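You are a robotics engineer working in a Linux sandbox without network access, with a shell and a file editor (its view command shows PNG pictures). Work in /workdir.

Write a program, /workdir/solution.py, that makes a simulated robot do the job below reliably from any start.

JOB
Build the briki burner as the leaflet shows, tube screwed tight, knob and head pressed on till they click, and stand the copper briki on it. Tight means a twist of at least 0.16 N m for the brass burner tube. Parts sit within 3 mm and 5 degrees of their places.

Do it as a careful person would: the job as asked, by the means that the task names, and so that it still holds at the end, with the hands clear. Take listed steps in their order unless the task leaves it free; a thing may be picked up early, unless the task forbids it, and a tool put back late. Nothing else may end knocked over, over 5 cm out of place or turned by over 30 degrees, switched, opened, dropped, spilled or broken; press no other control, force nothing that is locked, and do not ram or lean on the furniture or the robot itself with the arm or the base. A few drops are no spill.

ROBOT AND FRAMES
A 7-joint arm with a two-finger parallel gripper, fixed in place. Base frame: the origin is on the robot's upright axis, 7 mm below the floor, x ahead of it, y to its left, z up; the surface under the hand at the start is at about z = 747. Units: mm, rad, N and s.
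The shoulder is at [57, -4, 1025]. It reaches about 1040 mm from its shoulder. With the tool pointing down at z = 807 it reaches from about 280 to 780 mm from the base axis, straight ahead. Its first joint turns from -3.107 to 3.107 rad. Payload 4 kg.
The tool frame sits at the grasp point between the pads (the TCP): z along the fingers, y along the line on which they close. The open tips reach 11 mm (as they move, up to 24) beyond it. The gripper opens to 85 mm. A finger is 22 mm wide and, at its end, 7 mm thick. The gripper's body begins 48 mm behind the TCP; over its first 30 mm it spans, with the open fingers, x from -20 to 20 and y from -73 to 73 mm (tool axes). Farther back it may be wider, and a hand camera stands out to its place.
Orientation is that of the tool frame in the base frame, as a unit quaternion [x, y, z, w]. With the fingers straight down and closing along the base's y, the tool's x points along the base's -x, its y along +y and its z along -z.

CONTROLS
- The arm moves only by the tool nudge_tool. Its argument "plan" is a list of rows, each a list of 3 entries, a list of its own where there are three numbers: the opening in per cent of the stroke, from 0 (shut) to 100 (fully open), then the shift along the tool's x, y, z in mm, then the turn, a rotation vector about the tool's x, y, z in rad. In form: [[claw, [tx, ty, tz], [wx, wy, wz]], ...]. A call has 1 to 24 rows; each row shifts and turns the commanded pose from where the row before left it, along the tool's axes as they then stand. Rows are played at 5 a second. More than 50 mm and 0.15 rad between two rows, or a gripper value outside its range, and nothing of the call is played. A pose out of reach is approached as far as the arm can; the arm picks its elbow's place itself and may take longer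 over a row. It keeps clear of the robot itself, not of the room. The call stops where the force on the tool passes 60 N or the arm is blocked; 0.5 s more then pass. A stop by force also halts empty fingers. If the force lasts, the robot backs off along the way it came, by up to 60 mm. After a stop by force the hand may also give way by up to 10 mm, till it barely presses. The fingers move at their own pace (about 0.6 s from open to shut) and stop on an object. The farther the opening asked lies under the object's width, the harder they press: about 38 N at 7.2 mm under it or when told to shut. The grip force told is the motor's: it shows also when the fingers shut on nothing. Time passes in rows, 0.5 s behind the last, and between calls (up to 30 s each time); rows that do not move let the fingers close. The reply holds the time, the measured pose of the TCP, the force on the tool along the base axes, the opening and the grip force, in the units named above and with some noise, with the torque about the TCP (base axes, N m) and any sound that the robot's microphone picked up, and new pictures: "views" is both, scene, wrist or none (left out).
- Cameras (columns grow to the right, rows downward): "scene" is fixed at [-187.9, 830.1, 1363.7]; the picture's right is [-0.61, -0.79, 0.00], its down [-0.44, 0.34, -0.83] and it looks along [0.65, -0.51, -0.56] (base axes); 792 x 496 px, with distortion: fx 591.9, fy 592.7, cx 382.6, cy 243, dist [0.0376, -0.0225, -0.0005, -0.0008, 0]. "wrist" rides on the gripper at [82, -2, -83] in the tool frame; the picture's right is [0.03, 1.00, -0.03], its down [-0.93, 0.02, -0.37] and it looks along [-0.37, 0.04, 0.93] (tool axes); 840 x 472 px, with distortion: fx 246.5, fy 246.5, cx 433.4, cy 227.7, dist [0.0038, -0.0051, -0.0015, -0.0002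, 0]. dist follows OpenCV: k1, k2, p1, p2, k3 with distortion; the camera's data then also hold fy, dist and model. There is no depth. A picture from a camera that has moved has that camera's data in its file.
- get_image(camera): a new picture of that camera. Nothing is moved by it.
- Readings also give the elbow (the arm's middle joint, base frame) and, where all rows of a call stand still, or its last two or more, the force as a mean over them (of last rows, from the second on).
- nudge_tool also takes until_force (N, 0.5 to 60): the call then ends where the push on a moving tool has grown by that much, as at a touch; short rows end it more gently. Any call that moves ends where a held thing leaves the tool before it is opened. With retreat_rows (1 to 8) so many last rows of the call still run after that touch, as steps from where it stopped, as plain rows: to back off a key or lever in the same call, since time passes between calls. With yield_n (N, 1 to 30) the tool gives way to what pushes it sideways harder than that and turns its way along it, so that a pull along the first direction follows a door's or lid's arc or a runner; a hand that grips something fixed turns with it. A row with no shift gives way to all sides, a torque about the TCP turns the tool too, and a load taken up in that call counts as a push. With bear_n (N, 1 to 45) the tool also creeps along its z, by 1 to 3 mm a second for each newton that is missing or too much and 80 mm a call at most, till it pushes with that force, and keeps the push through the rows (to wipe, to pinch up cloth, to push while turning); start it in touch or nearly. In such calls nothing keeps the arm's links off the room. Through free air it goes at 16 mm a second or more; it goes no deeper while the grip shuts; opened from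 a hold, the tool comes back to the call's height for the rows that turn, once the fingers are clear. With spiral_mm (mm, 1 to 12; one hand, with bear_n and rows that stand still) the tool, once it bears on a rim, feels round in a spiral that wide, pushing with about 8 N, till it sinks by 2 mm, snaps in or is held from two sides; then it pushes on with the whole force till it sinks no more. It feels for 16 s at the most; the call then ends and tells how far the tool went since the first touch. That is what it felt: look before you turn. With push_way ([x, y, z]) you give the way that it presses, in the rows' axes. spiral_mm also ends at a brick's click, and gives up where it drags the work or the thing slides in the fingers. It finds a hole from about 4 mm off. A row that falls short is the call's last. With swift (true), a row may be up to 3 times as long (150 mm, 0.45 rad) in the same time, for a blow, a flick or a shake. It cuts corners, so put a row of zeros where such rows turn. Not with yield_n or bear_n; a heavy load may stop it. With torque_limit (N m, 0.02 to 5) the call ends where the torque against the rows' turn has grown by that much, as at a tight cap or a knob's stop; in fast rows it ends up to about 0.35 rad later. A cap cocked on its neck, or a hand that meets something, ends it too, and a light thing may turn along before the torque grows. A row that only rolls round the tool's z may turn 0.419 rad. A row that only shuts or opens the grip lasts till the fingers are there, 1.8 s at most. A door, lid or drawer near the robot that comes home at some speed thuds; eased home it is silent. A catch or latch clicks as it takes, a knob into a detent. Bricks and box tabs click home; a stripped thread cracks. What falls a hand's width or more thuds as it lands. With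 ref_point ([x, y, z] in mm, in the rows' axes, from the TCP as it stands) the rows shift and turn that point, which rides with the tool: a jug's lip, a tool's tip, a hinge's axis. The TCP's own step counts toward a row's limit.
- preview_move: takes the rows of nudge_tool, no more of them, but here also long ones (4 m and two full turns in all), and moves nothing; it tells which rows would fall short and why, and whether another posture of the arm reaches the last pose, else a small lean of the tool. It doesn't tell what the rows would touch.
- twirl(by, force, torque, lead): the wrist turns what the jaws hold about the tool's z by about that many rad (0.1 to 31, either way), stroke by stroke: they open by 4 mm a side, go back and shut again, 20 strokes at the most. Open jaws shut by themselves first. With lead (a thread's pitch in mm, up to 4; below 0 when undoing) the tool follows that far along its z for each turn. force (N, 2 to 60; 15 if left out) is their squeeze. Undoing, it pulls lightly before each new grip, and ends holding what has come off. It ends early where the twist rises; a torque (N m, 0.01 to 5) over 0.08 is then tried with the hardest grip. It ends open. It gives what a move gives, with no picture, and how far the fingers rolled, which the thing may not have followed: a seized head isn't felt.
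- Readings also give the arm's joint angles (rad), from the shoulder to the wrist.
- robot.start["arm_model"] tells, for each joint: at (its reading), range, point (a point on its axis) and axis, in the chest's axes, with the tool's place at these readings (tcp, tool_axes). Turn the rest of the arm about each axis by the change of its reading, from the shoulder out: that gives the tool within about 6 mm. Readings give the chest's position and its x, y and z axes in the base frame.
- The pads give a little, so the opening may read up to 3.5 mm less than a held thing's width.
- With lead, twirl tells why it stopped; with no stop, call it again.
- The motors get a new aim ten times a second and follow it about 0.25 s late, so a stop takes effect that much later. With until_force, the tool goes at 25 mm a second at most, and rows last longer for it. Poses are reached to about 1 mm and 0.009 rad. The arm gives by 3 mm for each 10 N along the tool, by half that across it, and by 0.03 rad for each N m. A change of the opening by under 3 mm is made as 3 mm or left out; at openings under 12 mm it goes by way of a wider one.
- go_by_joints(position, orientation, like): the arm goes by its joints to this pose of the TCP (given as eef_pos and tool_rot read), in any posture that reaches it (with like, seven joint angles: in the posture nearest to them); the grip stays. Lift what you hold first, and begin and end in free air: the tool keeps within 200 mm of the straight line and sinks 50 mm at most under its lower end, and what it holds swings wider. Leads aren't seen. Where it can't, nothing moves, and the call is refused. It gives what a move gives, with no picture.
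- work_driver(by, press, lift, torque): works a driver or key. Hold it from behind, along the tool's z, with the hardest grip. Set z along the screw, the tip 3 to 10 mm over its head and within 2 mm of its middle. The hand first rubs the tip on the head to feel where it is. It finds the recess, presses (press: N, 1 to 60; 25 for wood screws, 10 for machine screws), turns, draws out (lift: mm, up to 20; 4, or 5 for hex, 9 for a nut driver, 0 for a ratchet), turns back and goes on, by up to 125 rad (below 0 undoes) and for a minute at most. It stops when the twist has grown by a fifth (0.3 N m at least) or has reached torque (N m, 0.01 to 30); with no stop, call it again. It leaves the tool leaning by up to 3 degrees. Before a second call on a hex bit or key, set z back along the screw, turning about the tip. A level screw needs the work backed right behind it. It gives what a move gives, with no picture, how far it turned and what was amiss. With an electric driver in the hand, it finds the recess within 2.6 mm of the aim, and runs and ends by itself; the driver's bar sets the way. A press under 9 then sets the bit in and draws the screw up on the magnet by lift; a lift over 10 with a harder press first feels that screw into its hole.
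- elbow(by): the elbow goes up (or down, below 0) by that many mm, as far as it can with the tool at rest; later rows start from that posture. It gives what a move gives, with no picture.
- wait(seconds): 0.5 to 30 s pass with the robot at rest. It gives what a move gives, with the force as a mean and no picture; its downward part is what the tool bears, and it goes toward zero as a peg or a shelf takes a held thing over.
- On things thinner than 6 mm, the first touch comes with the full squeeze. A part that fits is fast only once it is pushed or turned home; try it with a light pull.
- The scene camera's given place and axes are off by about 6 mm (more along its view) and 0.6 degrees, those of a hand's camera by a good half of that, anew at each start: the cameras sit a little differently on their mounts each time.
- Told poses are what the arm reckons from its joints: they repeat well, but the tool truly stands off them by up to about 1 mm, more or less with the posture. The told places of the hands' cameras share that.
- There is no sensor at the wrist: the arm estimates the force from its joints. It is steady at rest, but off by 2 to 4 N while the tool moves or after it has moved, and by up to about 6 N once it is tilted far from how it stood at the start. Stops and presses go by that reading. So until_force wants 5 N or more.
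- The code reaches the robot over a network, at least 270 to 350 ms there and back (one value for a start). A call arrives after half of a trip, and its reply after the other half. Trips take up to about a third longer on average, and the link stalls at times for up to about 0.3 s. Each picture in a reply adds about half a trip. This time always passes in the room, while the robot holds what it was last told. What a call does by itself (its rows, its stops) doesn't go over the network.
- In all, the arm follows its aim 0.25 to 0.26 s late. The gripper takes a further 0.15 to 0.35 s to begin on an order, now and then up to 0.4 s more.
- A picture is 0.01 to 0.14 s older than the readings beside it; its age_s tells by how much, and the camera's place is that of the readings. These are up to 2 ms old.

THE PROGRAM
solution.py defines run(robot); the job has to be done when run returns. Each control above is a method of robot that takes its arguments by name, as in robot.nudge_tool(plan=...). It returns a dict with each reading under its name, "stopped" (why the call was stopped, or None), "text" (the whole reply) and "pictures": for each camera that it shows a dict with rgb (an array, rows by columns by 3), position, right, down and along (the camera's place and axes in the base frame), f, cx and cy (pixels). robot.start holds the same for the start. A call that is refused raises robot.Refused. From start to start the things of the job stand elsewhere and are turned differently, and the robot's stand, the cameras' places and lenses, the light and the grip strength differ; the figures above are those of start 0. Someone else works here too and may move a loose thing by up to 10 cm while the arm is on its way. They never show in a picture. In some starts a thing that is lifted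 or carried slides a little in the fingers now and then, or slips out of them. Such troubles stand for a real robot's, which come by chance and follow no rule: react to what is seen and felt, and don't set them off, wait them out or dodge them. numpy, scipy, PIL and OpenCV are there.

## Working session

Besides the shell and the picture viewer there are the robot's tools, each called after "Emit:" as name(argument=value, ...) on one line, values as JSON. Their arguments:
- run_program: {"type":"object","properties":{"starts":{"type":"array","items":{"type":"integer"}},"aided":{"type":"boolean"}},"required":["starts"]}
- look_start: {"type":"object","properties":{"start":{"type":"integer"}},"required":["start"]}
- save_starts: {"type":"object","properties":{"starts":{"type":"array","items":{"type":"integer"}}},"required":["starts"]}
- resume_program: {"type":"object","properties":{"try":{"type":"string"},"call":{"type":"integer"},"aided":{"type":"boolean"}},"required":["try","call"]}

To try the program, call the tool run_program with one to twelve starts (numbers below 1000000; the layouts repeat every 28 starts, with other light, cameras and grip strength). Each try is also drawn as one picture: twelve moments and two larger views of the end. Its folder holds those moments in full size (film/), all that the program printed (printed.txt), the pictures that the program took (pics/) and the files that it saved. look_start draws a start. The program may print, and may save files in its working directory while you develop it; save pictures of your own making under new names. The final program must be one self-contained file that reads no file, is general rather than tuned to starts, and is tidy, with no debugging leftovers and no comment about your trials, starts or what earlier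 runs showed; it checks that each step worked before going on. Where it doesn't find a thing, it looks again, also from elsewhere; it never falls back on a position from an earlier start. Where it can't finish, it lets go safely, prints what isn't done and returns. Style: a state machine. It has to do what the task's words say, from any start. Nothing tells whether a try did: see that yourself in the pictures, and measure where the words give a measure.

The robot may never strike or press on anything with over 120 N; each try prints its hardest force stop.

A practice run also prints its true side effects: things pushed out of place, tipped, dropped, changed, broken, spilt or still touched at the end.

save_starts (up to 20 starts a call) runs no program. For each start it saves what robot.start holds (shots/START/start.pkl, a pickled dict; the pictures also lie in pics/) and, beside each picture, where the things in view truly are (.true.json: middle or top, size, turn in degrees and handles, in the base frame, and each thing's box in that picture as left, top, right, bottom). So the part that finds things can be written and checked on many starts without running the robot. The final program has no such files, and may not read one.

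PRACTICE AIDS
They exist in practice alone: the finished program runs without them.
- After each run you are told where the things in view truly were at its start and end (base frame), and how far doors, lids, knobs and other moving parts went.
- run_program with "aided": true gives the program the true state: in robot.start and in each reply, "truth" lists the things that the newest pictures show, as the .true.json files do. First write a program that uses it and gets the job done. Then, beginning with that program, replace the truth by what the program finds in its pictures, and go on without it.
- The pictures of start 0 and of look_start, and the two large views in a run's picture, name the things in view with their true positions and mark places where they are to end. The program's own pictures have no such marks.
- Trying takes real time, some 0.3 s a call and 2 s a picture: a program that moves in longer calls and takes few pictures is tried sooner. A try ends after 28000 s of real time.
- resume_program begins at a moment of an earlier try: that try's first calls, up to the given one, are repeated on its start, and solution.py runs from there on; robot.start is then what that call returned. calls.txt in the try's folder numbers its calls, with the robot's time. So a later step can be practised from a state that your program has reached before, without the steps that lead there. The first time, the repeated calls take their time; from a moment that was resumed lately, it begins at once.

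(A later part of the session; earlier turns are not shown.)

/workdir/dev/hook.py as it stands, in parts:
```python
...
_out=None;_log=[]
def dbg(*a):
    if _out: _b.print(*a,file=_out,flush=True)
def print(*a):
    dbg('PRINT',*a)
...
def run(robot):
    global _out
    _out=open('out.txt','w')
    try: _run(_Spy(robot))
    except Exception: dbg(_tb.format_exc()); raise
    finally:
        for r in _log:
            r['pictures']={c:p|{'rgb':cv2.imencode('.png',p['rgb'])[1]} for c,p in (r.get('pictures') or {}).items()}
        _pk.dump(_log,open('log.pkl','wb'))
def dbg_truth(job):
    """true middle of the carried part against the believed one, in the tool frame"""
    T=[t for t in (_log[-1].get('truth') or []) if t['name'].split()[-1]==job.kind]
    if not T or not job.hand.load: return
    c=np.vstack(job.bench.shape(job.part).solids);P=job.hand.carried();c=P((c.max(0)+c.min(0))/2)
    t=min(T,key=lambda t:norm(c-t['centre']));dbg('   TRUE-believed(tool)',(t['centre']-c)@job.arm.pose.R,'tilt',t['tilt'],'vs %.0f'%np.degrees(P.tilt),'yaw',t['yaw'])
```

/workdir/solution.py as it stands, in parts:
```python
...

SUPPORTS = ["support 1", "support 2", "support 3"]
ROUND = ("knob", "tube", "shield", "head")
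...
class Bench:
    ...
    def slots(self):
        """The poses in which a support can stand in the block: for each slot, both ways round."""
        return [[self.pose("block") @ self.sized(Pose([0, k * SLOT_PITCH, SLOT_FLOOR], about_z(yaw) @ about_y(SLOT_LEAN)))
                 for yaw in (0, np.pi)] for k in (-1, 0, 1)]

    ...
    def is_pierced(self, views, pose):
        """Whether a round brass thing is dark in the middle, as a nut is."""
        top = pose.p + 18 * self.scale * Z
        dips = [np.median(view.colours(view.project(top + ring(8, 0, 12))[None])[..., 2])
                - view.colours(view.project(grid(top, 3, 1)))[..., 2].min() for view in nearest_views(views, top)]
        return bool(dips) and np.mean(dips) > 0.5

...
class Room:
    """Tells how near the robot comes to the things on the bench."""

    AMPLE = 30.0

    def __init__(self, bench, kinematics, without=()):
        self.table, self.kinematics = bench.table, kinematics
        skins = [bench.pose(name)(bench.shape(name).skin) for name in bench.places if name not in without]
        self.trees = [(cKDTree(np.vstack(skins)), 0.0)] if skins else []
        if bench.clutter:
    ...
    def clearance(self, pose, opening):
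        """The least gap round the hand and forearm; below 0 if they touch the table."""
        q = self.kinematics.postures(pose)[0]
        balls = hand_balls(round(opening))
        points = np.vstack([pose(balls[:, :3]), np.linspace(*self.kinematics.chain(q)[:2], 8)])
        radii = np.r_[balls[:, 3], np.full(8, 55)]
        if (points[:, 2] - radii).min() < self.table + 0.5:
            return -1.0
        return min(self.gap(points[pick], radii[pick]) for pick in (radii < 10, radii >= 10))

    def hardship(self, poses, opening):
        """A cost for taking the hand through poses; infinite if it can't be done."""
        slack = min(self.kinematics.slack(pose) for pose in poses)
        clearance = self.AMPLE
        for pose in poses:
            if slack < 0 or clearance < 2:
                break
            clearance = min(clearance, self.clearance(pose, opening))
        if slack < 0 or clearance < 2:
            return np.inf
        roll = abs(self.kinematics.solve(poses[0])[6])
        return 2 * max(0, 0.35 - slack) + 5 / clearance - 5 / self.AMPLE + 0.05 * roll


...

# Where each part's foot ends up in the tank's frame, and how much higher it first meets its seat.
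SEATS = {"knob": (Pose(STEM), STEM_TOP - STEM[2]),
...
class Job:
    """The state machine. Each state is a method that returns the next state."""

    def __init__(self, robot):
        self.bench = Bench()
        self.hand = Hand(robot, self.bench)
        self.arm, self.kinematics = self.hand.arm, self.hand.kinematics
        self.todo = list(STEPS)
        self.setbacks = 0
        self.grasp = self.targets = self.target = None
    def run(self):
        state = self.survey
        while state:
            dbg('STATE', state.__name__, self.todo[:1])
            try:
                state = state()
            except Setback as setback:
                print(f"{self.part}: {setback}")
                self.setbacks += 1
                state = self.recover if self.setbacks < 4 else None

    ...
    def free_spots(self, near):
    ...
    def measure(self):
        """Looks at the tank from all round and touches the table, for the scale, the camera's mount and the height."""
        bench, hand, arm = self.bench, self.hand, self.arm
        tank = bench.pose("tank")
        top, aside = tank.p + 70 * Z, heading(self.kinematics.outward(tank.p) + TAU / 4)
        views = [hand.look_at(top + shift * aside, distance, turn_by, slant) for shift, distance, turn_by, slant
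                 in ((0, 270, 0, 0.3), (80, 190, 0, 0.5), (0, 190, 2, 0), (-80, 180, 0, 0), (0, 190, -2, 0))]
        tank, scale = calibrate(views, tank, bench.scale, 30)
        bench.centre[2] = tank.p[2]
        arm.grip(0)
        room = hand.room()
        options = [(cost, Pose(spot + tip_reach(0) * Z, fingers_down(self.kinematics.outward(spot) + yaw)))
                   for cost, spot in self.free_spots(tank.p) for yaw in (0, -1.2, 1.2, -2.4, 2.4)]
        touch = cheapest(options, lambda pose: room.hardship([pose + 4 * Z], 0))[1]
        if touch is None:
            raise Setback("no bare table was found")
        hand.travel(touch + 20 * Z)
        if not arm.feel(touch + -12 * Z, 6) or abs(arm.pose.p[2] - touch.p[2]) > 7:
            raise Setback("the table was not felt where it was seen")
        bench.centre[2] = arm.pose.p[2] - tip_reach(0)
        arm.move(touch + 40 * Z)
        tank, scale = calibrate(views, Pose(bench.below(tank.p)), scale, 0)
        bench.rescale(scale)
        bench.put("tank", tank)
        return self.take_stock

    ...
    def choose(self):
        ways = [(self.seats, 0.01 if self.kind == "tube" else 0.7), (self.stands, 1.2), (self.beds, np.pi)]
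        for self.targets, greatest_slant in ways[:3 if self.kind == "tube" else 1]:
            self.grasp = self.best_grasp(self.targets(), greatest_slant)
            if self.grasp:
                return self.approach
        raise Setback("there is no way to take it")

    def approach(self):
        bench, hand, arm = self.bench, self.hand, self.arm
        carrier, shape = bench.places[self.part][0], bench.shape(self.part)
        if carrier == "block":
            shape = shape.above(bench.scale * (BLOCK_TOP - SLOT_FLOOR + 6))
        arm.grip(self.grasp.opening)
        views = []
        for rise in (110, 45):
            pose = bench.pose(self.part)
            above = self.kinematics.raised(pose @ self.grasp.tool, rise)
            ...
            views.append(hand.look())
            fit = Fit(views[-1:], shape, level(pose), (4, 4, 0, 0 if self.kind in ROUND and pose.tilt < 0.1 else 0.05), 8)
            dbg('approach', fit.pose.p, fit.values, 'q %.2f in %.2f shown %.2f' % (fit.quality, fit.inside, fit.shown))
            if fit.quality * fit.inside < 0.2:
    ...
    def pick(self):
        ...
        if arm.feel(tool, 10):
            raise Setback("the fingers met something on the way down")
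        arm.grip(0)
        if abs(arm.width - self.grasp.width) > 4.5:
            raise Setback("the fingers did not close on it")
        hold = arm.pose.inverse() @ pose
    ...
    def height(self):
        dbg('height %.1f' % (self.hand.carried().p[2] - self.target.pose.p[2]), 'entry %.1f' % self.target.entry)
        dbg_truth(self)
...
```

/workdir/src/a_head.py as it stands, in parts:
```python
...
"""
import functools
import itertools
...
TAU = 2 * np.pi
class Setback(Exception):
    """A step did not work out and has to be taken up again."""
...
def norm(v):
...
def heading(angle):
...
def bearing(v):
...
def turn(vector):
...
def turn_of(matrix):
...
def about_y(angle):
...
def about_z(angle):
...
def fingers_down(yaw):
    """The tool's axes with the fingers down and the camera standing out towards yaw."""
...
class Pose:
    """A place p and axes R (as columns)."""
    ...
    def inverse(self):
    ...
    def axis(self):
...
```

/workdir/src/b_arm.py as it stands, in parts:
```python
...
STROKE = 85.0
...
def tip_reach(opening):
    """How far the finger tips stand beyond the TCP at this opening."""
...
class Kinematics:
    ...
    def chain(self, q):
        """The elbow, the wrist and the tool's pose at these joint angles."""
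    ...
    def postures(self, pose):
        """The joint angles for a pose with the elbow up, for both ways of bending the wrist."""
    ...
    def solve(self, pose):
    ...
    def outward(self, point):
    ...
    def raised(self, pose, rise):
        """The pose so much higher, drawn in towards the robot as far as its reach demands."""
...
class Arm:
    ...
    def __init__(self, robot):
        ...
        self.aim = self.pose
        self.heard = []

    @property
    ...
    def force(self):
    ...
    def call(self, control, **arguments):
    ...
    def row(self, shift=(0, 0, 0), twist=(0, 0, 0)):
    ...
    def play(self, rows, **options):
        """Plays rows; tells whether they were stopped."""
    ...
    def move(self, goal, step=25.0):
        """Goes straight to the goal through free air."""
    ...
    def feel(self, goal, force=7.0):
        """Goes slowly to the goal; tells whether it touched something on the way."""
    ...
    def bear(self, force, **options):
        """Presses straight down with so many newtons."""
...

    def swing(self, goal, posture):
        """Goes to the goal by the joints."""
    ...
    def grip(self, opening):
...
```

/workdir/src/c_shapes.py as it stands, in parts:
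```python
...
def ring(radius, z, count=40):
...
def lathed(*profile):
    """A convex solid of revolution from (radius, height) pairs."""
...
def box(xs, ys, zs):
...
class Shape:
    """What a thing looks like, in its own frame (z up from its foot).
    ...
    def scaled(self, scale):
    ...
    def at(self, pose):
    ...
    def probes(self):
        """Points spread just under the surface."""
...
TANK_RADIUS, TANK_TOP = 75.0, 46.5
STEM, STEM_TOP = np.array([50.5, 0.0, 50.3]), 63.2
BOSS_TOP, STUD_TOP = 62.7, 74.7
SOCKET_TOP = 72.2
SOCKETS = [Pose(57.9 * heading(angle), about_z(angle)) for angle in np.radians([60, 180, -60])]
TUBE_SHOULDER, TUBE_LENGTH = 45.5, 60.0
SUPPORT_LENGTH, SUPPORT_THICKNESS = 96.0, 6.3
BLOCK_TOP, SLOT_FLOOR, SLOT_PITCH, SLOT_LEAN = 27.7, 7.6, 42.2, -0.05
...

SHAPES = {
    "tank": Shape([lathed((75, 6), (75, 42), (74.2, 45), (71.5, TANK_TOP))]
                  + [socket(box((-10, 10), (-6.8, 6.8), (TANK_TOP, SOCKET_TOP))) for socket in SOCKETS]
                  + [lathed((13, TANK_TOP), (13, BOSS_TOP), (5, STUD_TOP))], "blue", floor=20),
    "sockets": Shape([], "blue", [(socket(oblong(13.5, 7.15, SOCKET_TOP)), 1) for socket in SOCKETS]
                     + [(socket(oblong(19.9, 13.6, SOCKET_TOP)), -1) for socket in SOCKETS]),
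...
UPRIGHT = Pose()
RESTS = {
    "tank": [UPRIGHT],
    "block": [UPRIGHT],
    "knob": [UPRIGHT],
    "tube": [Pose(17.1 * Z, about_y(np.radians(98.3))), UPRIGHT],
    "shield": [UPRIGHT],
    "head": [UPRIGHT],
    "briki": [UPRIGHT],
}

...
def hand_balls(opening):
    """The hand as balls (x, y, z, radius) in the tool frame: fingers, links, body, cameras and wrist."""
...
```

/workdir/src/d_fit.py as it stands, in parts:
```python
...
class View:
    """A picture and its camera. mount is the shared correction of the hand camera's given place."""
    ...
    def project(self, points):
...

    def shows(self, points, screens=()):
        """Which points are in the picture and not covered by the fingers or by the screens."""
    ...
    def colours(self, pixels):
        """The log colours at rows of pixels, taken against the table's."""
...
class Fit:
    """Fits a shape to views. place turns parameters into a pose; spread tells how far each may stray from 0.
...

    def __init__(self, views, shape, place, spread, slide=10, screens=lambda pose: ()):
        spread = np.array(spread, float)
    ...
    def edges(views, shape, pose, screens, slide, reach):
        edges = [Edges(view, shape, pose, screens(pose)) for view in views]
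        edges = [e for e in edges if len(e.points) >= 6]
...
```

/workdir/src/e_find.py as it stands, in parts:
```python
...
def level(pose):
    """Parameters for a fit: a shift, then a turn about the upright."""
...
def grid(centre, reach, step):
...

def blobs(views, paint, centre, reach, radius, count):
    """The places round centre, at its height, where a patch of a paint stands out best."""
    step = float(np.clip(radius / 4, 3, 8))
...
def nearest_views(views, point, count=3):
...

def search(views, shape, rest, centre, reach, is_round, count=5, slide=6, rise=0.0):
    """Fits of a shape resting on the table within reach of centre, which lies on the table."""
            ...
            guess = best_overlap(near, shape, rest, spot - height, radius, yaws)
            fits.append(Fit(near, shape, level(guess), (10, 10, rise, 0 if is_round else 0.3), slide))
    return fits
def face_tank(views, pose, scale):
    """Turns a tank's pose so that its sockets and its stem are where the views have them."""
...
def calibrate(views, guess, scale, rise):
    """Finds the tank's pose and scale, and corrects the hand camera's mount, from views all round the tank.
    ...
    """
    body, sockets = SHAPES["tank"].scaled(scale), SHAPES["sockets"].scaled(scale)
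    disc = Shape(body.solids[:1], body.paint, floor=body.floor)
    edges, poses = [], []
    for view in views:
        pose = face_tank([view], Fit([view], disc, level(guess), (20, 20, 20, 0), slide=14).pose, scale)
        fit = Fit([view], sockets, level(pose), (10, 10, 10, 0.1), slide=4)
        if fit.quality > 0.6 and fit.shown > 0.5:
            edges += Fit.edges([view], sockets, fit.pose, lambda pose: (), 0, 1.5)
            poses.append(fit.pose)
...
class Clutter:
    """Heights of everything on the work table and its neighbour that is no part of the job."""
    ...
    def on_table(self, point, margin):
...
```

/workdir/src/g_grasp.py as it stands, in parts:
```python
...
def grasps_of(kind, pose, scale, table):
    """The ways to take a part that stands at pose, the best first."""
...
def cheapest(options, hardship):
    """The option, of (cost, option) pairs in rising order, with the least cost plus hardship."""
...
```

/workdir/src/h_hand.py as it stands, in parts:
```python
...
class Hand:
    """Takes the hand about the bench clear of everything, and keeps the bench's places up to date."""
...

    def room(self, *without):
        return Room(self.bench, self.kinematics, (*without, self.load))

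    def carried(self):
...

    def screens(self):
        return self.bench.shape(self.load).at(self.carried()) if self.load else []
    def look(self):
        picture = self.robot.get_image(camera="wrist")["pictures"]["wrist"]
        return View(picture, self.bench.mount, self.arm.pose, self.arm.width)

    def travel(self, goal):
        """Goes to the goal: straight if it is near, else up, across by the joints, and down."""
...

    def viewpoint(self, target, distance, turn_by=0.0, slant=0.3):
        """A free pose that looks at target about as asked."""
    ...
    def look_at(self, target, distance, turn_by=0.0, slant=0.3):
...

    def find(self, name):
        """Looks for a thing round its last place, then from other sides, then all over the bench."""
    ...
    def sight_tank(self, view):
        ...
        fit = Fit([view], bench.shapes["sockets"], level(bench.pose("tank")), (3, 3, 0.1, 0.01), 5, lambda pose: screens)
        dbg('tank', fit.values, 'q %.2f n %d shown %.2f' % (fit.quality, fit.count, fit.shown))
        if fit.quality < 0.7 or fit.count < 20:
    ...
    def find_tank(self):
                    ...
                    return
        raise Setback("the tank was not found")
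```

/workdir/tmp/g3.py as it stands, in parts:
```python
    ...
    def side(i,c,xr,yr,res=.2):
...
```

```bash
cd /workdir && python3 - <<'E'
def sub(p,a,b,n=1):
    t=open(p).read(); assert a in t,(p,a); open(p,'w').write(t.replace(a,b) if n==0 else t.replace(a,b,n))
sub('src/a_head.py','import functools','import contextlib\nimport functools')
# arm
sub('src/b_arm.py',"        self.heard = []\n","        self.clicked = False\n")
sub('src/b_arm.py','''        self.heard += re.findall(r"\\w+", str(self.reply.get("heard", "")))
''','''        for sound in re.findall("snap|click|pop", str(self.reply.get("heard"))):
            self.clicked = sound != "pop"
        if "left the tool" in str(self.reply["stopped"]):
            raise Setback("it slipped out of the fingers")
''')
sub('src/b_arm.py','''    def swing(self''','''    def push(self, force):
        """Pushes down till something clicks or the force is reached, then eases off.

        The arm gives outward under load, so each step also steers it back onto its line.
        """
        line = self.pose
        down = -Z - 0.15 * heading(self.kinematics.outward(line.p))

        def creep(way):
            here = self.pose
            shift = (line.p - here.p) * [1, 1, 0] + way * down
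            self.play([self.row(shift @ here.R, turn_of(here.R.T @ line.R)), self.row()])

        for _ in range(4 + int(force / 2)):
            if self.clicked or self.force[2] > force:
                break
            creep(3)
        for _ in range(8):
            if self.force[2] < 5:
                break
            creep(-min(0.7 * self.force[2], 12))

    def rise(self, height):
        self.move(self.kinematics.raised(self.aim, height), 12)

    def swing(self''')
# fit: plain screens
sub('src/d_fit.py','screens=lambda pose: ()','screens=()')
sub('src/d_fit.py','screens(pose)','screens')
sub('src/e_find.py','lambda pose: ()','()',0)
sub('src/c_shapes.py','SOCKET_TOP = 72.2','SOCKET_FLOOR, SOCKET_TOP = 47.0, 72.2')
E
cat > src/f_bench.py <<'E'
# ---------------------------------------------------------------- what is known of the bench

SUPPORTS = ["support 1", "support 2", "support 3"]
ROUND = ("knob", "tube", "shield", "head")


def kind_of(name):
    return name.split()[0]


def is_round(kind, pose):
    """Whether a thing in this pose looks the same from all sides."""
    return kind in ROUND and abs(pose.axis[2]) > 0.99


def belief(fit):
    return fit.quality * fit.inside * fit.outside


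class Bench:
    """The table's height, the scale of the set, and the place of each thing that is not in the hand.

    A place is the name of the thing's carrier, or None for the table, and its pose on that.
    """

    def __init__(self):
        self.centre = np.array([550.0, 330.0, 742.0])
        self.mount = np.zeros(6)
        self.places = {}
        self.clutter = None
        self.rescale(0.95)

    @property
    def table(self):
        return self.centre[2]

    def rescale(self, scale):
        self.scale = scale
        self.shapes = {kind: shape.scaled(scale) for kind, shape in SHAPES.items()}

    def sized(self, pose):
        return Pose(self.scale * pose.p, pose.R)

    def shape(self, name):
        return self.shapes[kind_of(name)]

    def below(self, point):
        return np.array([point[0], point[1], self.table])

    def pose_at(self, carrier, pose):
        return self.pose(carrier) @ pose if carrier else pose

    def pose(self, name):
        return self.pose_at(*self.places[name])

    def carrier(self, name):
        return self.places[name][0]

    def put(self, name, pose, carrier=None):
        self.places[name] = carrier, self.pose(carrier).inverse() @ pose if carrier else pose

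    def riders(self, carrier):
        return [name for name in self.places if self.carrier(name) == carrier]

    def is_vacant(self, carrier, pose, name):
        """Whether no other thing than the named one is at a place."""
        return all(norm(self.places[other][1].p - pose.p) > 12 for other in self.riders(carrier) if other != name)

    def solids(self, names):
        return [solid for name in names for solid in self.shape(name).at(self.pose(name))]

    def middle(self, name):
        return self.pose(name)(self.shape(name).probes.mean(0))

    def top(self, *names):
        return np.vstack(self.solids(names))[:, 2].max()

    def slots(self, lean):
        """The poses in which a support can stand in the block: for each slot, both ways round."""
        return [[self.sized(Pose([0, k * SLOT_PITCH, SLOT_FLOOR], about_z(yaw) @ about_y(lean)))
                 for yaw in (0, np.pi)] for k in (-1, 0, 1)]

    # ------------------------------------------------------------ measuring a thing where it was last seen

    def sight(self, name, view, screens=()):
        """Measures a thing where it was last seen; tells whether it is there."""
        pose, screens = self.pose(name), [*screens, *self.solids(self.riders(name))]
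        if name == "tank":
            return self.sight_tank([view], screens)
        if self.carrier(name) == "block":
            return self.sight("block", view) and self.slotted([view], self.pose(name)) > 0.3
        turns = not is_round(kind_of(name), pose)
        fit = Fit([view], self.shape(name), level(pose), (4, 4, 0, 0.05 * turns), 8, screens)
        dbg('sight', name, fit.values, 'q %.2f in %.2f shown %.2f' % (fit.quality, fit.inside, fit.shown))
        if fit.quality * fit.inside < (0.5 if name == "block" else 0.2):
            return False
        self.put(name, fit.pose, self.carrier(name))
        return True

    def sight_tank(self, views, screens):
        """The sockets measure the tank. Where they are hidden, its outline tells whether it has stayed."""
        place = level(self.pose("tank"))
        fit = Fit(views, self.shapes["sockets"], place, (3, 3, 0, 0.01), 5, screens)
        dbg('tank', fit.values, 'q %.2f n %d shown %.2f' % (fit.quality, fit.count, fit.shown))
        if fit.count < 20:
            fit = Fit(views, self.shapes["drum"], place, (5, 5, 0, 0), 5, screens)
            dbg('drum', fit.values, 'q %.2f n %d in %.2f' % (fit.quality, fit.count, fit.inside))
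            return fit.quality * fit.inside > 0.25 and norm(fit.values) < 3
        if fit.quality > 0.7:
            self.put("tank", fit.pose)
        return fit.quality > 0.7

    def slotted(self, views, pose):
        """How well views bear out a support that stands in the block at this pose."""
        shape = self.shapes["support"].above(self.scale * (BLOCK_TOP - SLOT_FLOOR + 6))
        fit = Fit(nearest_views(views, pose(shape.probes.mean(0))), shape, level(pose), (1, 1, 1, 0.03), 3)
        return fit.quality * fit.inside

    # ------------------------------------------------------------ searching

    def spot(self, name, views, centre, reach, screens=()):
        """Searches views for a thing resting within reach of centre; tells whether it is there."""
        if name == "tank":
            return self.spot_tank(views, centre, reach, screens)
        kind, fits = kind_of(name), []
        for rest in RESTS[kind]:
            fits += search(views, self.shape(name), self.sized(rest), self.below(centre), reach, is_round(kind, rest))
        fits = [fit for fit in fits if belief(fit) > 0.25 and fit.shown > 0.6 and self.is_vacant(None, fit.pose, name)
                and not (kind == "head" and self.is_pierced(views, fit.pose))]
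        dbg('spot', name, [(f.pose.p.round().tolist(), round(np.degrees(f.pose.tilt)), round(float(belief(f)), 2)) for f in sorted(fits, key=belief)[::-1][:3]])
        if fits:
            self.put(name, max(fits, key=belief).pose)
        return bool(fits)

    def spot_drum(self, views, centre, reach, rise):
        """Where the tank stands, but not how it is turned; rise tells how far off the table's height may be."""
        fits = search(views, self.shapes["drum"], UPRIGHT, self.below(centre), reach, True, rise)
        best = max(fits, key=belief, default=None)
        dbg('spot drum', best and (best.pose.p, belief(best)))
        return Pose(self.below(best.pose.p)) if best and belief(best) > 0.1 else None

    def spot_tank(self, views, centre, reach, screens):
        found = self.spot_drum(views, centre, reach, 0)
        if not found:
            return False
        views = nearest_views(views, found.p + 70 * Z)
        shifted = Pose(found.p, self.pose("tank").R)
        for pose in (shifted, face_tank(views, found, self.scale)):
            self.put("tank", pose)
            if self.sight_tank(views, [*screens, *self.solids(self.riders("tank"))]):
                return True
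        self.put("tank", shifted)
        return False

    def spot_supports(self, names, views):
        """Gives the names to the supports that stand in the block."""
        found = []
        for ways in self.slots(SLOT_LEAN):
            scores = [self.slotted(views, self.pose_at("block", pose)) for pose in ways]
            dbg('slot', np.array(scores))
            if max(scores) > 0.4:
                found.append(("block", ways[np.argmax(scores)]))
        for name in self.riders("block"):
            del self.places[name]
        self.places.update(zip((name for name in names if name not in self.places), found))

    def is_pierced(self, views, pose):
        """Whether a round brass thing is dark in the middle, as a nut is."""
        top = pose.p + 18 * self.scale * Z
        dips = [np.median(view.colours(view.project(top + ring(8, 0, 12))[None])[..., 2])
                - view.colours(view.project(grid(top, 3, 1)))[..., 2].min() for view in nearest_views(views, top)]
        return bool(dips) and np.mean(dips) > 0.5


class Room:
    """Tells how near the robot comes to the things on the bench."""

    AMPLE = 30.0

    def __init__(self, bench, kinematics, without=()):
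        self.table, self.kinematics = bench.table, kinematics
        skins = [bench.pose(name)(bench.shape(name).skin) for name in bench.places if name not in without]
        self.trees = [(cKDTree(np.vstack(skins)), 0.0)] if skins else []
        if bench.clutter:
            self.trees.append((bench.clutter.tree, 6.0))

    def gap(self, points, radii=0.0):
        bound = np.max(radii) + self.AMPLE + 6
        return min([self.AMPLE] + [(tree.query(points, distance_upper_bound=bound)[0] - radii).min() - doubt
                                   for tree, doubt in self.trees])

    def clearance(self, pose, opening):
        """The least gap round the hand and forearm; below 0 if they touch the table."""
        q = self.kinematics.postures(pose)[0]
        balls = hand_balls(round(opening))
        points = np.vstack([pose(balls[:, :3]), np.linspace(*self.kinematics.chain(q)[:2], 8)])
        radii = np.r_[balls[:, 3], np.full(8, 55)]
        if (points[:, 2] - radii).min() < self.table + 0.5:
            return -1.0
        return min(self.gap(points[pick], radii[pick]) for pick in (radii < 10, radii >= 10))

    def hardship(self, poses, opening):
        """A cost for taking the hand through poses; infinite if it can't be done."""
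        slack = min(self.kinematics.slack(pose) for pose in poses)
        clearance = self.AMPLE
        for pose in poses:
            if slack < 0 or clearance < 2:
                break
            clearance = min(clearance, self.clearance(pose, opening))
        if slack < 0 or clearance < 2:
            return np.inf
        roll = abs(self.kinematics.solve(poses[0])[6])
        return 2 * max(0, 0.35 - slack) + 5 / clearance - 5 / self.AMPLE + 0.05 * roll


E
python3 - <<'E'
def sub(p,a,b,n=1):
    t=open(p).read(); assert a in t,(p,a); open(p,'w').write(t.replace(a,b) if n==0 else t.replace(a,b,n))
sub('/workdir/src/c_shapes.py','''SHAPES = {
    "tank": Shape([lathed((75, 6), (75, 42), (74.2, 45), (71.5, TANK_TOP))]
                  + [socket(box((-10, 10), (-6.8, 6.8), (TANK_TOP, SOCKET_TOP))) for socket in SOCKETS]
                  + [lathed((13, TANK_TOP), (13, BOSS_TOP), (5, STUD_TOP))], "blue", floor=20),
''','''DRUM = lathed((TANK_RADIUS, 6), (TANK_RADIUS, 42), (74.2, 45), (71.5, TANK_TOP))
SHAPES = {
    "tank": Shape([DRUM, lathed((13, TANK_TOP), (13, BOSS_TOP), (5, STUD_TOP))]
                  + [socket(box((-10, 10), (-6.8, 6.8), (TANK_TOP, SOCKET_TOP))) for socket in SOCKETS], "blue"),
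    "drum": Shape([DRUM], "blue", floor=20),
''')
sub('/workdir/src/c_shapes.py','''    "tank": [UPRIGHT],
''','')
sub('/workdir/src/c_shapes.py','''    "briki": [UPRIGHT],
''','''    "support": [Pose(SUPPORT_THICKNESS / 2 * Z, turn(side * TAU / 4 * X)) for side in (1, -1)],
    "briki": [UPRIGHT],
''')
sub('/workdir/src/e_find.py','is_round, count=5, slide=6, rise=0.0):','is_round, rise=0.0):')
sub('/workdir/src/e_find.py','reach, radius, count):\n        near','reach, radius, 8 if reach > 250 else 4):\n        near')
sub('/workdir/src/e_find.py','0 if is_round else 0.3), slide))','0 if is_round else 0.3), 6))')
sub('/workdir/src/e_find.py','''    body, sockets = SHAPES["tank"].scaled(scale), SHAPES["sockets"].scaled(scale)
    disc = Shape(body.solids[:1], body.paint, floor=body.floor)
''','''    drum, sockets = SHAPES["drum"].scaled(scale), SHAPES["sockets"].scaled(scale)
''')
sub('/workdir/src/e_find.py','Fit([view], disc,','Fit([view], drum,')
p='/workdir/src/h_hand.py';t=open(p).read()
t=t[:t.index('    def find(self, name)')]+'''    def looks_round(self, name):
        """Views of a thing's place from one side after another."""
        for distance, turn_by in ((260, 0.0), (320, 1.2), (320, -1.2), (420, 0.0)):
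            yield self.look_at(self.bench.middle(name), distance + (90 if self.load else 0), turn_by)

    def find(self, name):
        """Looks for a thing round its last place; tells whether it is there."""
        return any(self.bench.spot(name, [view], self.bench.middle(name), 200, self.screens())
                   for view in self.looks_round(name))

    def sight(self, name):
        """Measures a thing from where the hand is; tells whether it is still in its place."""
        return self.bench.sight(name, self.look(), self.screens())


'''
t=t.replace("(*without, self.load))","without)")
t=t.replace("        return View(picture","        dbg(truth_of=self)\n        return View(picture")
open(p,'w').write(t)
E
cat > src/i_job.py <<'E'
# ---------------------------------------------------------------- choosing a grasp and a target

# Where each part's foot ends up in the tank's frame, and how much higher it first meets its seat.
SEATS = {"knob": (Pose(STEM), STEM_TOP - STEM[2]),
         "tube": (Pose(BOSS_TOP * Z), STUD_TOP - BOSS_TOP),
         "shield": (Pose((BOSS_TOP + TUBE_SHOULDER) * Z), TUBE_LENGTH - TUBE_SHOULDER),
         "head": (Pose((BOSS_TOP + TUBE_SHOULDER + 2.8) * Z), TUBE_LENGTH - TUBE_SHOULDER - 2.8),
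         "support": (Pose(SOCKET_FLOOR * Z), SOCKET_TOP - SOCKET_FLOOR),
         "briki": (Pose((SOCKET_FLOOR + SUPPORT_LENGTH) * Z, SOCKETS[0].R), 0.0)}


class Target:
    """A place for a part, and how high above it the part meets its seat."""

    def __init__(self, carrier, pose, entry=0.0):
        self.place, self.carrier, self.entry = (carrier, pose), carrier, entry


class Planner:
    """Works out how to take one part and where to put it. Targets come as (cost, target), the cheapest first."""

    def __init__(self, hand, part):
        self.hand, self.bench, self.kinematics = hand, hand.bench, hand.kinematics
        self.part, self.kind = part, kind_of(part)
        self.shunned = []

    def room(self):
        return self.hand.room(self.part, *(["shield", "tube"] if self.kind == "head" else []))

    def seats(self):
        """Targets that have the part in its place on the burner."""
        bench = self.bench
        seat, entry = SEATS[self.kind]
        if self.kind == "support":
            poses = [bench.sized(socket @ seat) for socket in SOCKETS]
            options = [(0, pose) for pose in poses if bench.is_vacant("tank", pose, self.part)]
        else:
            yaws = sorted(np.radians(np.arange(-180, 180, 15)), key=abs)
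            weight = 2.0 if self.kind == "briki" else 0.0
            options = [(weight * np.sqrt(abs(yaw)), bench.sized(seat) @ Pose(R=about_z(yaw))) for yaw in yaws]
        return [(cost, Target("tank", pose, bench.scale * entry)) for cost, pose in options]

    def stands(self):
        """Targets that have the part upright, to be taken anew."""
        bench = self.bench
        if self.kind == "support":
            return [(0, Target("block", pose, bench.scale * (BLOCK_TOP - SLOT_FLOOR)))
                    for ways in bench.slots(0) for pose in ways if bench.is_vacant("block", pose, None)]
        return [(cost, Target(None, Pose(spot, about_z(yaw)))) for cost, spot in self.hand.free_spots(self.part)
                for yaw in np.radians(np.arange(0, 360, 20))]

    def beds(self):
        """Targets that have the part lying, with its top end towards the robot's side."""
        rests = [self.bench.sized(rest) for rest in RESTS[self.kind] if abs(rest.axis[2]) < 0.5]
        rests = [rest + -rest(self.bench.shape(self.part).probes.mean(0)) * [1, 1, 0] for rest in rests]
        return [(cost, Target(None, Pose(spot, about_z(self.kinematics.outward(spot) + yaw - bearing(rest.axis))) @ rest))
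                for cost, spot in self.hand.free_spots(self.part) for rest in rests for yaw in (1.9, -1.9, 2.4, -2.4)]

    def best_target(self, targets, hold, width, room):
        def hardship(target):
            tool = self.bench.pose_at(*target.place) @ hold.inverse()
            return room.hardship([tool, tool + (target.entry + 25) * Z], min(STROKE, width + 6))

        return cheapest(targets, hardship)

    def best_grasp(self, targets, greatest_slant):
        bench, room = self.bench, self.room()
        pose, shape = bench.pose(self.part), bench.shape(self.part)
        onward = {}

        def hardship(grasp):
            tool = pose @ grasp.tool
            cost = room.hardship([tool, tool + 45 * Z], grasp.opening)
            if cost == np.inf:
                return cost
            balls = hand_balls(round(grasp.opening))
            if (shape.distance(grasp.tool(balls[:, :3])) - balls[:, 3]).min() < 0.5:
                return np.inf
            alike = tuple(grasp.tool.R[2].round(2)) if self.kind in ROUND else grasp
            if alike not in onward:
                onward[alike] = self.best_target(targets, grasp.tool.inverse(), grasp.width, room)[0]
            return cost + onward[alike] + sum(norm(turn_of(tool.R.T @ other)) < 0.5 for other in self.shunned)

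        grasps = grasps_of(self.kind, pose, bench.scale, bench.table)
        cost, grasp = cheapest([(grasp.cost, grasp) for grasp in grasps if grasp.slant <= greatest_slant], hardship)
        dbg('grasp', '%.2f' % cost, grasp and ('%.2f' % grasp.slant, self.kinematics.solve(pose @ grasp.tool)))
        return grasp

    def way(self):
        """A grasp, and the method that lists its targets: the seat if it can be reached, else a stop on the way."""
        slant = {"tube": 0.01, "head": 0.3}.get(self.kind, 0.7)
        for targets, greatest_slant in ((self.seats, slant), (self.stands, 1.2), (self.beds, np.pi)):
            grasp = self.best_grasp(targets(), greatest_slant)
            if grasp:
                return grasp, targets
        raise Setback("there is no way to take it")


# ---------------------------------------------------------------- the job

STEPS = ["knob", "tube", "shield", "head", *SUPPORTS, "briki"]
PRESSED = ("knob", "head")
TIGHT = 0.25
PATIENCE = 16


class Job:
    """The state machine. Each state is a method that returns the next state."""

    def __init__(self, robot):
        self.bench = Bench()
        self.hand = Hand(robot, self.bench)
        self.arm, self.kinematics = self.hand.arm, self.hand.kinematics
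        self.todo = list(STEPS)
        self.planner = Planner(self.hand, self.todo[0])
        self.survey_offsets = itertools.cycle((0, 12, -12))
        self.overview = self.grasp = self.targets = self.target = None
        self.is_measured = self.is_fast = False
        self.tries = self.misses = 0

    def run(self):
        state = self.survey
        while state:
            dbg('STATE', state.__name__, self.part)
            try:
                state = state()
            except Setback as setback:
                print(f"{self.part}: {setback}")
                self.tries += 1
                state = self.recover if self.tries < PATIENCE else self.give_up

    @property
    def part(self):
        return self.planner.part

    @property
    def kind(self):
        return self.planner.kind

    @property
    def goal(self):
        """The part's pose at its target."""
        return self.bench.pose_at(*self.target.place)

    @property
    def height(self):
        """How far the part in the hand is above its target."""
        return self.hand.carried().p[2] - self.goal.p[2]

    # ------------------------------------------------------------ getting to know the bench

    def survey(self):
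        self.overview = self.hand.survey(next(self.survey_offsets))
        return self.take_stock if self.is_measured else self.measure

    def measure(self):
        """Looks at the tank from all round and touches the table, for the scale, the camera's mount and the height."""
        bench, hand = self.bench, self.hand
        tank = bench.spot_drum(self.overview, bench.centre, 520, 20)
        if tank is None:
            raise Setback("the tank was not found")
        bench.put("tank", tank)
        bench.clutter = Clutter(self.overview, bench.centre, [])
        top, aside = tank.p + 70 * Z, heading(self.kinematics.outward(tank.p) + TAU / 4)
        views = [hand.look_at(top + shift * aside, distance, turn_by, slant) for shift, distance, turn_by, slant
                 in ((0, 270, 0, 0.3), (80, 190, 0, 0.5), (0, 190, 2, 0), (-80, 180, 0, 0), (0, 190, -2, 0))]
        tank, scale = calibrate(views, tank, bench.scale, 30)
        bench.centre[2] = tank.p[2]
        bench.centre[2] = hand.touch_table()
        tank, scale = calibrate(views, Pose(bench.below(tank.p)), scale, 0)
        bench.rescale(scale)
        bench.put("tank", tank)
        self.is_measured = True
        return self.take_stock

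    def take_stock(self):
        """Finds the parts that are still to be fitted; everything else is clutter."""
        bench, views = self.bench, self.overview
        for name in self.todo:
            bench.places.pop(name, None)
        if self.tries:
            bench.spot("tank", views, bench.centre, 520)
        if bench.spot("block", views, bench.centre, 520):
            bench.spot_supports([name for name in SUPPORTS if name in self.todo], views)
        for name in reversed(self.todo):
            if name not in bench.places:
                bench.spot(name, views, bench.centre, 520)
        bench.clutter = Clutter(views, bench.centre, bench.solids(bench.places))
        return self.choose

    # ------------------------------------------------------------ fitting a part

    def choose(self):
        self.tries += 1
        if self.tries > PATIENCE:
            return self.give_up
        if self.part not in self.bench.places:
            raise Setback("it was not found")
        self.grasp, self.targets = self.planner.way()
        return self.approach

    def approach(self):
        """Comes down over the part and measures it twice on the way."""
        self.arm.grip(self.grasp.opening)
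        for go, rise in ((self.hand.travel, 110), (self.arm.move, 45)):
            go(self.kinematics.raised(self.bench.pose(self.part) @ self.grasp.tool, rise))
            if not self.hand.sight(self.part):
                raise Setback("it is no longer where it was seen")
        return self.pick

    def pick(self):
        bench, hand, arm = self.bench, self.hand, self.arm
        tool = bench.pose(self.part) @ self.grasp.tool
        arm.move(tool + 35 * Z)
        if arm.feel(tool, 10):
            self.planner.shunned.append(tool.R)
            raise Setback("the fingers met something on the way down")
        arm.grip(0)
        if abs(arm.width - self.grasp.width) > 4.5:
            self.planner.shunned.append(tool.R)
            arm.grip(max(self.grasp.opening, arm.width + 8))
            raise Setback("the fingers did not close on it")
        hand.take(self.part, self.grasp)
        self.target, self.misses = None, 0
        self.is_fast = arm.clicked = False
        arm.rise(45)
        return self.carry

    def carry(self):
        """Takes the part over its target, above everything that may have been moved meanwhile."""
        bench, hand, planner = self.bench, self.hand, self.planner
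        self.target = planner.best_target(self.targets(), hand.hold, self.arm.width, planner.room())[1]
        if self.target is None:
            raise Setback("there is no way to put it there")
        rise = max(bench.top(*bench.places) + 20 - self.goal.p[2], self.target.entry + 25)
        hand.travel(self.kinematics.raised(self.goal @ hand.hold.inverse(), rise))
        if self.target.carrier and not hand.sight(self.target.carrier):
            raise Setback(f"the {self.target.carrier} is no longer where it was seen")
        return self.lower

    def lower(self):
        """Lowers the part till it touches; where it has met the rim of its seat, feels round for the way in."""
        hand, arm, target = self.hand, self.arm, self.target
        above = self.goal @ hand.hold.inverse() + (target.entry + 20) * Z
        is_far = norm(above.p - arm.pose.p) > 20
        arm.move(above)
        if target.carrier and is_far and not hand.sight(target.carrier):
            raise Setback(f"the {target.carrier} is no longer where it was seen")
        tool = self.goal @ hand.hold.inverse()
        arm.move(tool + (target.entry + 14) * Z)
        for _ in range(2):
            if self.height > target.entry + 2:
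                arm.feel(tool + -8 * Z)
        dbg('height %.1f entry %.1f' % (self.height, target.entry), truth_of=hand)
        if target.entry and self.height > target.entry - 1.5 and not arm.clicked:
            arm.bear(12, spiral_mm=3 + 3 * self.misses)
            dbg('height %.1f' % self.height, truth_of=hand)
            if self.height > target.entry - 1.5 and "sank" not in str(arm.reply["stopped"]) and not arm.clicked:
                raise Setback("it did not go into its seat")
        if target.carrier == "tank" and self.kind == "tube":
            return self.screw
        if target.carrier == "tank" and self.kind in PRESSED:
            arm.push(12)
            self.is_fast = arm.clicked
        return self.release

    def release(self):
        self.arm.grip(self.grasp.width + 6)
        self.hand.leave(self.target.place)
        self.arm.rise(50)
        return self.check if self.target.carrier == "tank" else self.choose

    def screw(self):
        """Turns the tube down on its stud till the twist says that it is tight."""
        hand, arm = self.hand, self.arm
        if not hand.load:
            tool = self.bench.pose(self.part) @ self.grasp.tool
            arm.grip(self.grasp.opening)
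            hand.travel(tool + 50 * Z)
            arm.feel(tool, 10)
            arm.grip(0)
        arm.bear(10)
        hand.leave(self.target.place)
        for _ in range(3):
            stopped = arm.call("twirl", by=20, force=20, torque=TIGHT, lead=1.5)["stopped"]
            if stopped:
                break
        self.is_fast = "twist" in str(stopped)
        arm.rise(50)
        return self.check

    def press(self):
        """Pushes the part home with the shut finger tips."""
        bench, hand, arm = self.bench, self.hand, self.arm
        top = self.goal.p + np.vstack(bench.shape(self.part).solids)[:, 2].max() * Z
        tool = hand.pressing([(0, top)], self.planner.room())
        arm.grip(0)
        hand.travel(tool + 35 * Z)
        arm.feel(tool + -6 * Z)
        arm.push(50)
        dbg('pressed', arm.pose.p[2] - tool.p[2], arm.clicked)
        self.is_fast = arm.clicked or abs(arm.pose.p[2] - tool.p[2]) < 1.2
        arm.rise(50)
        return self.check

    def check(self):
        """Looks whether the part sits in its place, and sees to what is still amiss."""
        bench, hand = self.bench, self.hand
        views = itertools.chain([hand.look()], hand.looks_round(self.part))
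        seen = next(filter(None, (bench.sight_seated(self.part, view) for view in views)), None)
        if seen is None:
            bench.put(self.part, Pose(bench.below(self.goal.p)))
            raise Setback("it is not in its place")
        off = seen.p - self.goal.p
        dbg('check', off, self.is_fast)
        if self.kind in PRESSED:
            remedy = None if self.is_fast else self.press
        elif self.kind == "tube":
            remedy = None if self.is_fast and off[2] < 3 else self.screw
        elif self.kind == "briki":
            remedy = None if norm(off) < 2.2 else self.choose
        else:
            remedy = None if off[2] < self.target.entry / 2 else self.choose
        if remedy is None:
            return self.go_on
        bench.put(self.part, seen, "tank")
        self.tries += 1
        return remedy if self.tries < PATIENCE else self.give_up

    def go_on(self):
        self.bench.places[self.part] = self.target.place
        self.todo.remove(self.part)
        if not self.todo:
            return self.finish
        self.planner, self.tries = Planner(self.hand, self.todo[0]), 0
        return self.choose

    # ------------------------------------------------------------ setbacks and the end

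    def recover(self):
        """Backs off, and goes on from what the fingers tell."""
        bench, hand, arm = self.bench, self.hand, self.arm
        is_lost = hand.load and arm.width < self.grasp.width / 2
        where = hand.carried().p if hand.load else None
        if is_lost:
            is_over_seat = self.target and self.target.carrier == "tank" and norm((where - self.goal.p)[:2]) < 15
            hand.leave(self.target.place if is_over_seat else (None, Pose(bench.below(where))))
        arm.rise(np.clip(bench.table + 300 - arm.pose.p[2], 0, 50))
        if not self.is_measured:
            return self.survey
        if is_lost and is_over_seat:
            return self.check
        if not hand.load:
            return self.find
        self.misses += 1
        if self.target and self.target.carrier and not hand.find(self.target.carrier) or self.misses > 2:
            self.targets = self.planner.stands if self.targets == self.planner.seats else self.planner.beds
            self.misses = 0
        return self.carry

    def find(self):
        """Looks for the part round its last place from several sides, then all over the bench."""
        bench, hand = self.bench, self.hand
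        if self.part not in bench.places or self.tries % 6 == 0:
            return self.survey
        if bench.carrier(self.part) == "tank":
            hand.find("tank")
            return self.check
        if bench.carrier(self.part) != "block":
            return self.choose if hand.find(self.part) else self.survey
        if not hand.find("block"):
            return self.survey
        bench.spot_supports(bench.riders("block"), list(itertools.islice(hand.looks_round("block"), 2)))
        return self.choose

    def give_up(self):
        """Puts down what the hand holds."""
        hand, arm = self.hand, self.arm
        if hand.load:
            self.targets = self.planner.stands
            with contextlib.suppress(Setback):
                self.carry()
            with contextlib.suppress(Setback):
                arm.feel(Pose(self.bench.below(arm.pose.p), arm.pose.R))
                arm.grip(self.grasp.opening)
        return self.finish

    def finish(self):
        with contextlib.suppress(Setback):
            self.arm.rise(120)
        print(f"Not done: {', '.join(self.todo)}." if self.todo else "The burner is built and the briki stands on it.")


def run(robot):
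    Job(robot).run()
E
python3 - <<'E'
def sub(p,a,b,n=1):
    t=open(p).read(); assert a in t,(p,a); open(p,'w').write(t.replace(a,b) if n==0 else t.replace(a,b,n))
sub('/workdir/src/f_bench.py','''    def slotted(self''','''    def sight_seated(self, name, view):
        """The pose of a part on or just above its seat, or None if the view doesn't show it there."""
        kind, shape = kind_of(name), self.shape(name)
        if kind == "support":
            shape = shape.above(self.scale * (SOCKET_TOP - SOCKET_FLOOR + 5))
        spread = (4, 4, 0, 0.05) if kind == "briki" else (0.5, 0.5, 6, 0)
        fit = Fit([view], shape, level(self.pose(name)), spread, 6)
        dbg('seated', name, fit.values, 'q %.2f in %.2f shown %.2f' % (fit.quality, fit.inside, fit.shown))
        return fit.pose if fit.quality * fit.inside > 0.25 and fit.shown > 0.3 else None

    def slotted(self''')
sub('/workdir/src/h_hand.py','''    def screens(self):''','''    def take(self, name, grasp):
        """Notes that a thing is in the fingers, which have centred it between them."""
        hold = self.arm.pose.inverse() @ self.bench.pose(name)
        self.load, self.hold = name, hold + -hold(grasp.tool.p)[1] * Y
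        del self.bench.places[name]

    def leave(self, place):
        """Notes that what was in the fingers is now at a place."""
        if self.load:
            self.bench.places[self.load] = place
        self.load = None

    def screens(self):''')
sub('/workdir/src/h_hand.py','''    def viewpoint(self''','''    def free_spots(self, name):
        """(cost, spot) for some bare places on the table within easy reach, those near a thing first."""
        bench, room = self.bench, self.room(name)
        near = self.carried().p if self.load else bench.middle(name)
        spots = [bench.below(self.kinematics.shoulder + radius * heading(angle))
                 for radius in range(420, 640, 30) for angle in np.radians(np.arange(5, 70, 3))]
        gaps = [(room.gap([spot + 25 * Z], 50), spot) for spot in spots if bench.clutter.on_table(spot, 50)]
        options = sorted(((norm(spot - near) / 400 + (room.AMPLE - gap) / 50, spot)
                          for gap, spot in gaps if gap > 0), key=lambda option: option[0])
        apart = []
        for cost, spot in options:
            if all(norm(spot - other) > 55 for _, other in apart):
                apart.append((cost, spot))
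        return apart[:8]

    def pressing(self, points, room):
        """The best pose that has the shut finger tips on one of the (cost, point) options."""
        options = []
        for (cost, point), yaw, slant in itertools.product(points, np.arange(-3, 3.1, 0.5), (0, 0.15, 0.3)):
            R = fingers_down(self.arm.pose.yaw + yaw) @ about_y(slant)
            tip = [-9 * (slant > 0), 0, tip_reach(0)]
            options.append((cost + 0.1 * abs(yaw) + 8 * slant, Pose(point - R @ tip, R)))
        pose = cheapest(sorted(options, key=lambda option: option[0]),
                        lambda pose: room.hardship([pose + 4 * Z, pose + 35 * Z], 0))[1]
        if pose is None:
            raise Setback("there is no room for the fingers")
        return pose

    def touch_table(self):
        """The height of the table, by feel."""
        arm = self.arm
        touch = self.pressing(self.free_spots("tank"), self.room())
        arm.grip(0)
        self.travel(touch + 20 * Z)
        if not arm.feel(touch + -12 * Z, 6) or abs(arm.pose.p[2] - touch.p[2]) > 7:
            raise Setback("the table was not felt where it was seen")
        height = arm.pose.p[2] - touch.p[2] + self.bench.table
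        arm.rise(40)
        return height

    def viewpoint(self''')
p='/workdir/dev/hook.py';t=open(p).read()
t=t[:t.index('def dbg_truth')]
t=t.replace('''def dbg(*a):
    if _out: _b.print(*a,file=_out,flush=True)
''','''def dbg(*a,truth_of=None):
    if _out and a: _b.print(*a,file=_out,flush=True)
    h=truth_of
    if h and h.load:
        T=[t for t in (_log[-1].get('truth') or []) if t['name'].split()[-1]==kind_of(h.load)]
        if not T: return
        c=np.vstack(h.bench.shape(h.load).solids);P=h.carried();c=P((c.max(0)+c.min(0))/2)
        t=min(T,key=lambda t:norm(c-t['centre']));dbg('   TRUE',h.load,(t['centre']-c)@h.arm.pose.R,'tilt',t['tilt'],'vs %.0f'%np.degrees(P.tilt),'w',h.arm.width)
''')
t=t.replace("cv2.imencode('.png',p['rgb'])[1]","cv2.imencode('.png',p['rgb'],[cv2.IMWRITE_PNG_COMPRESSION,1])[1]")
open(p,'w').write(t)
E
./build.sh dev; df -h /workdir | tail -1; du -sh runs/017_start30 runs/017_start30/*
```

```text
1795 solution.py
/dev/vda        252G  2.2G   79G   3% /
103M	runs/017_start30
```

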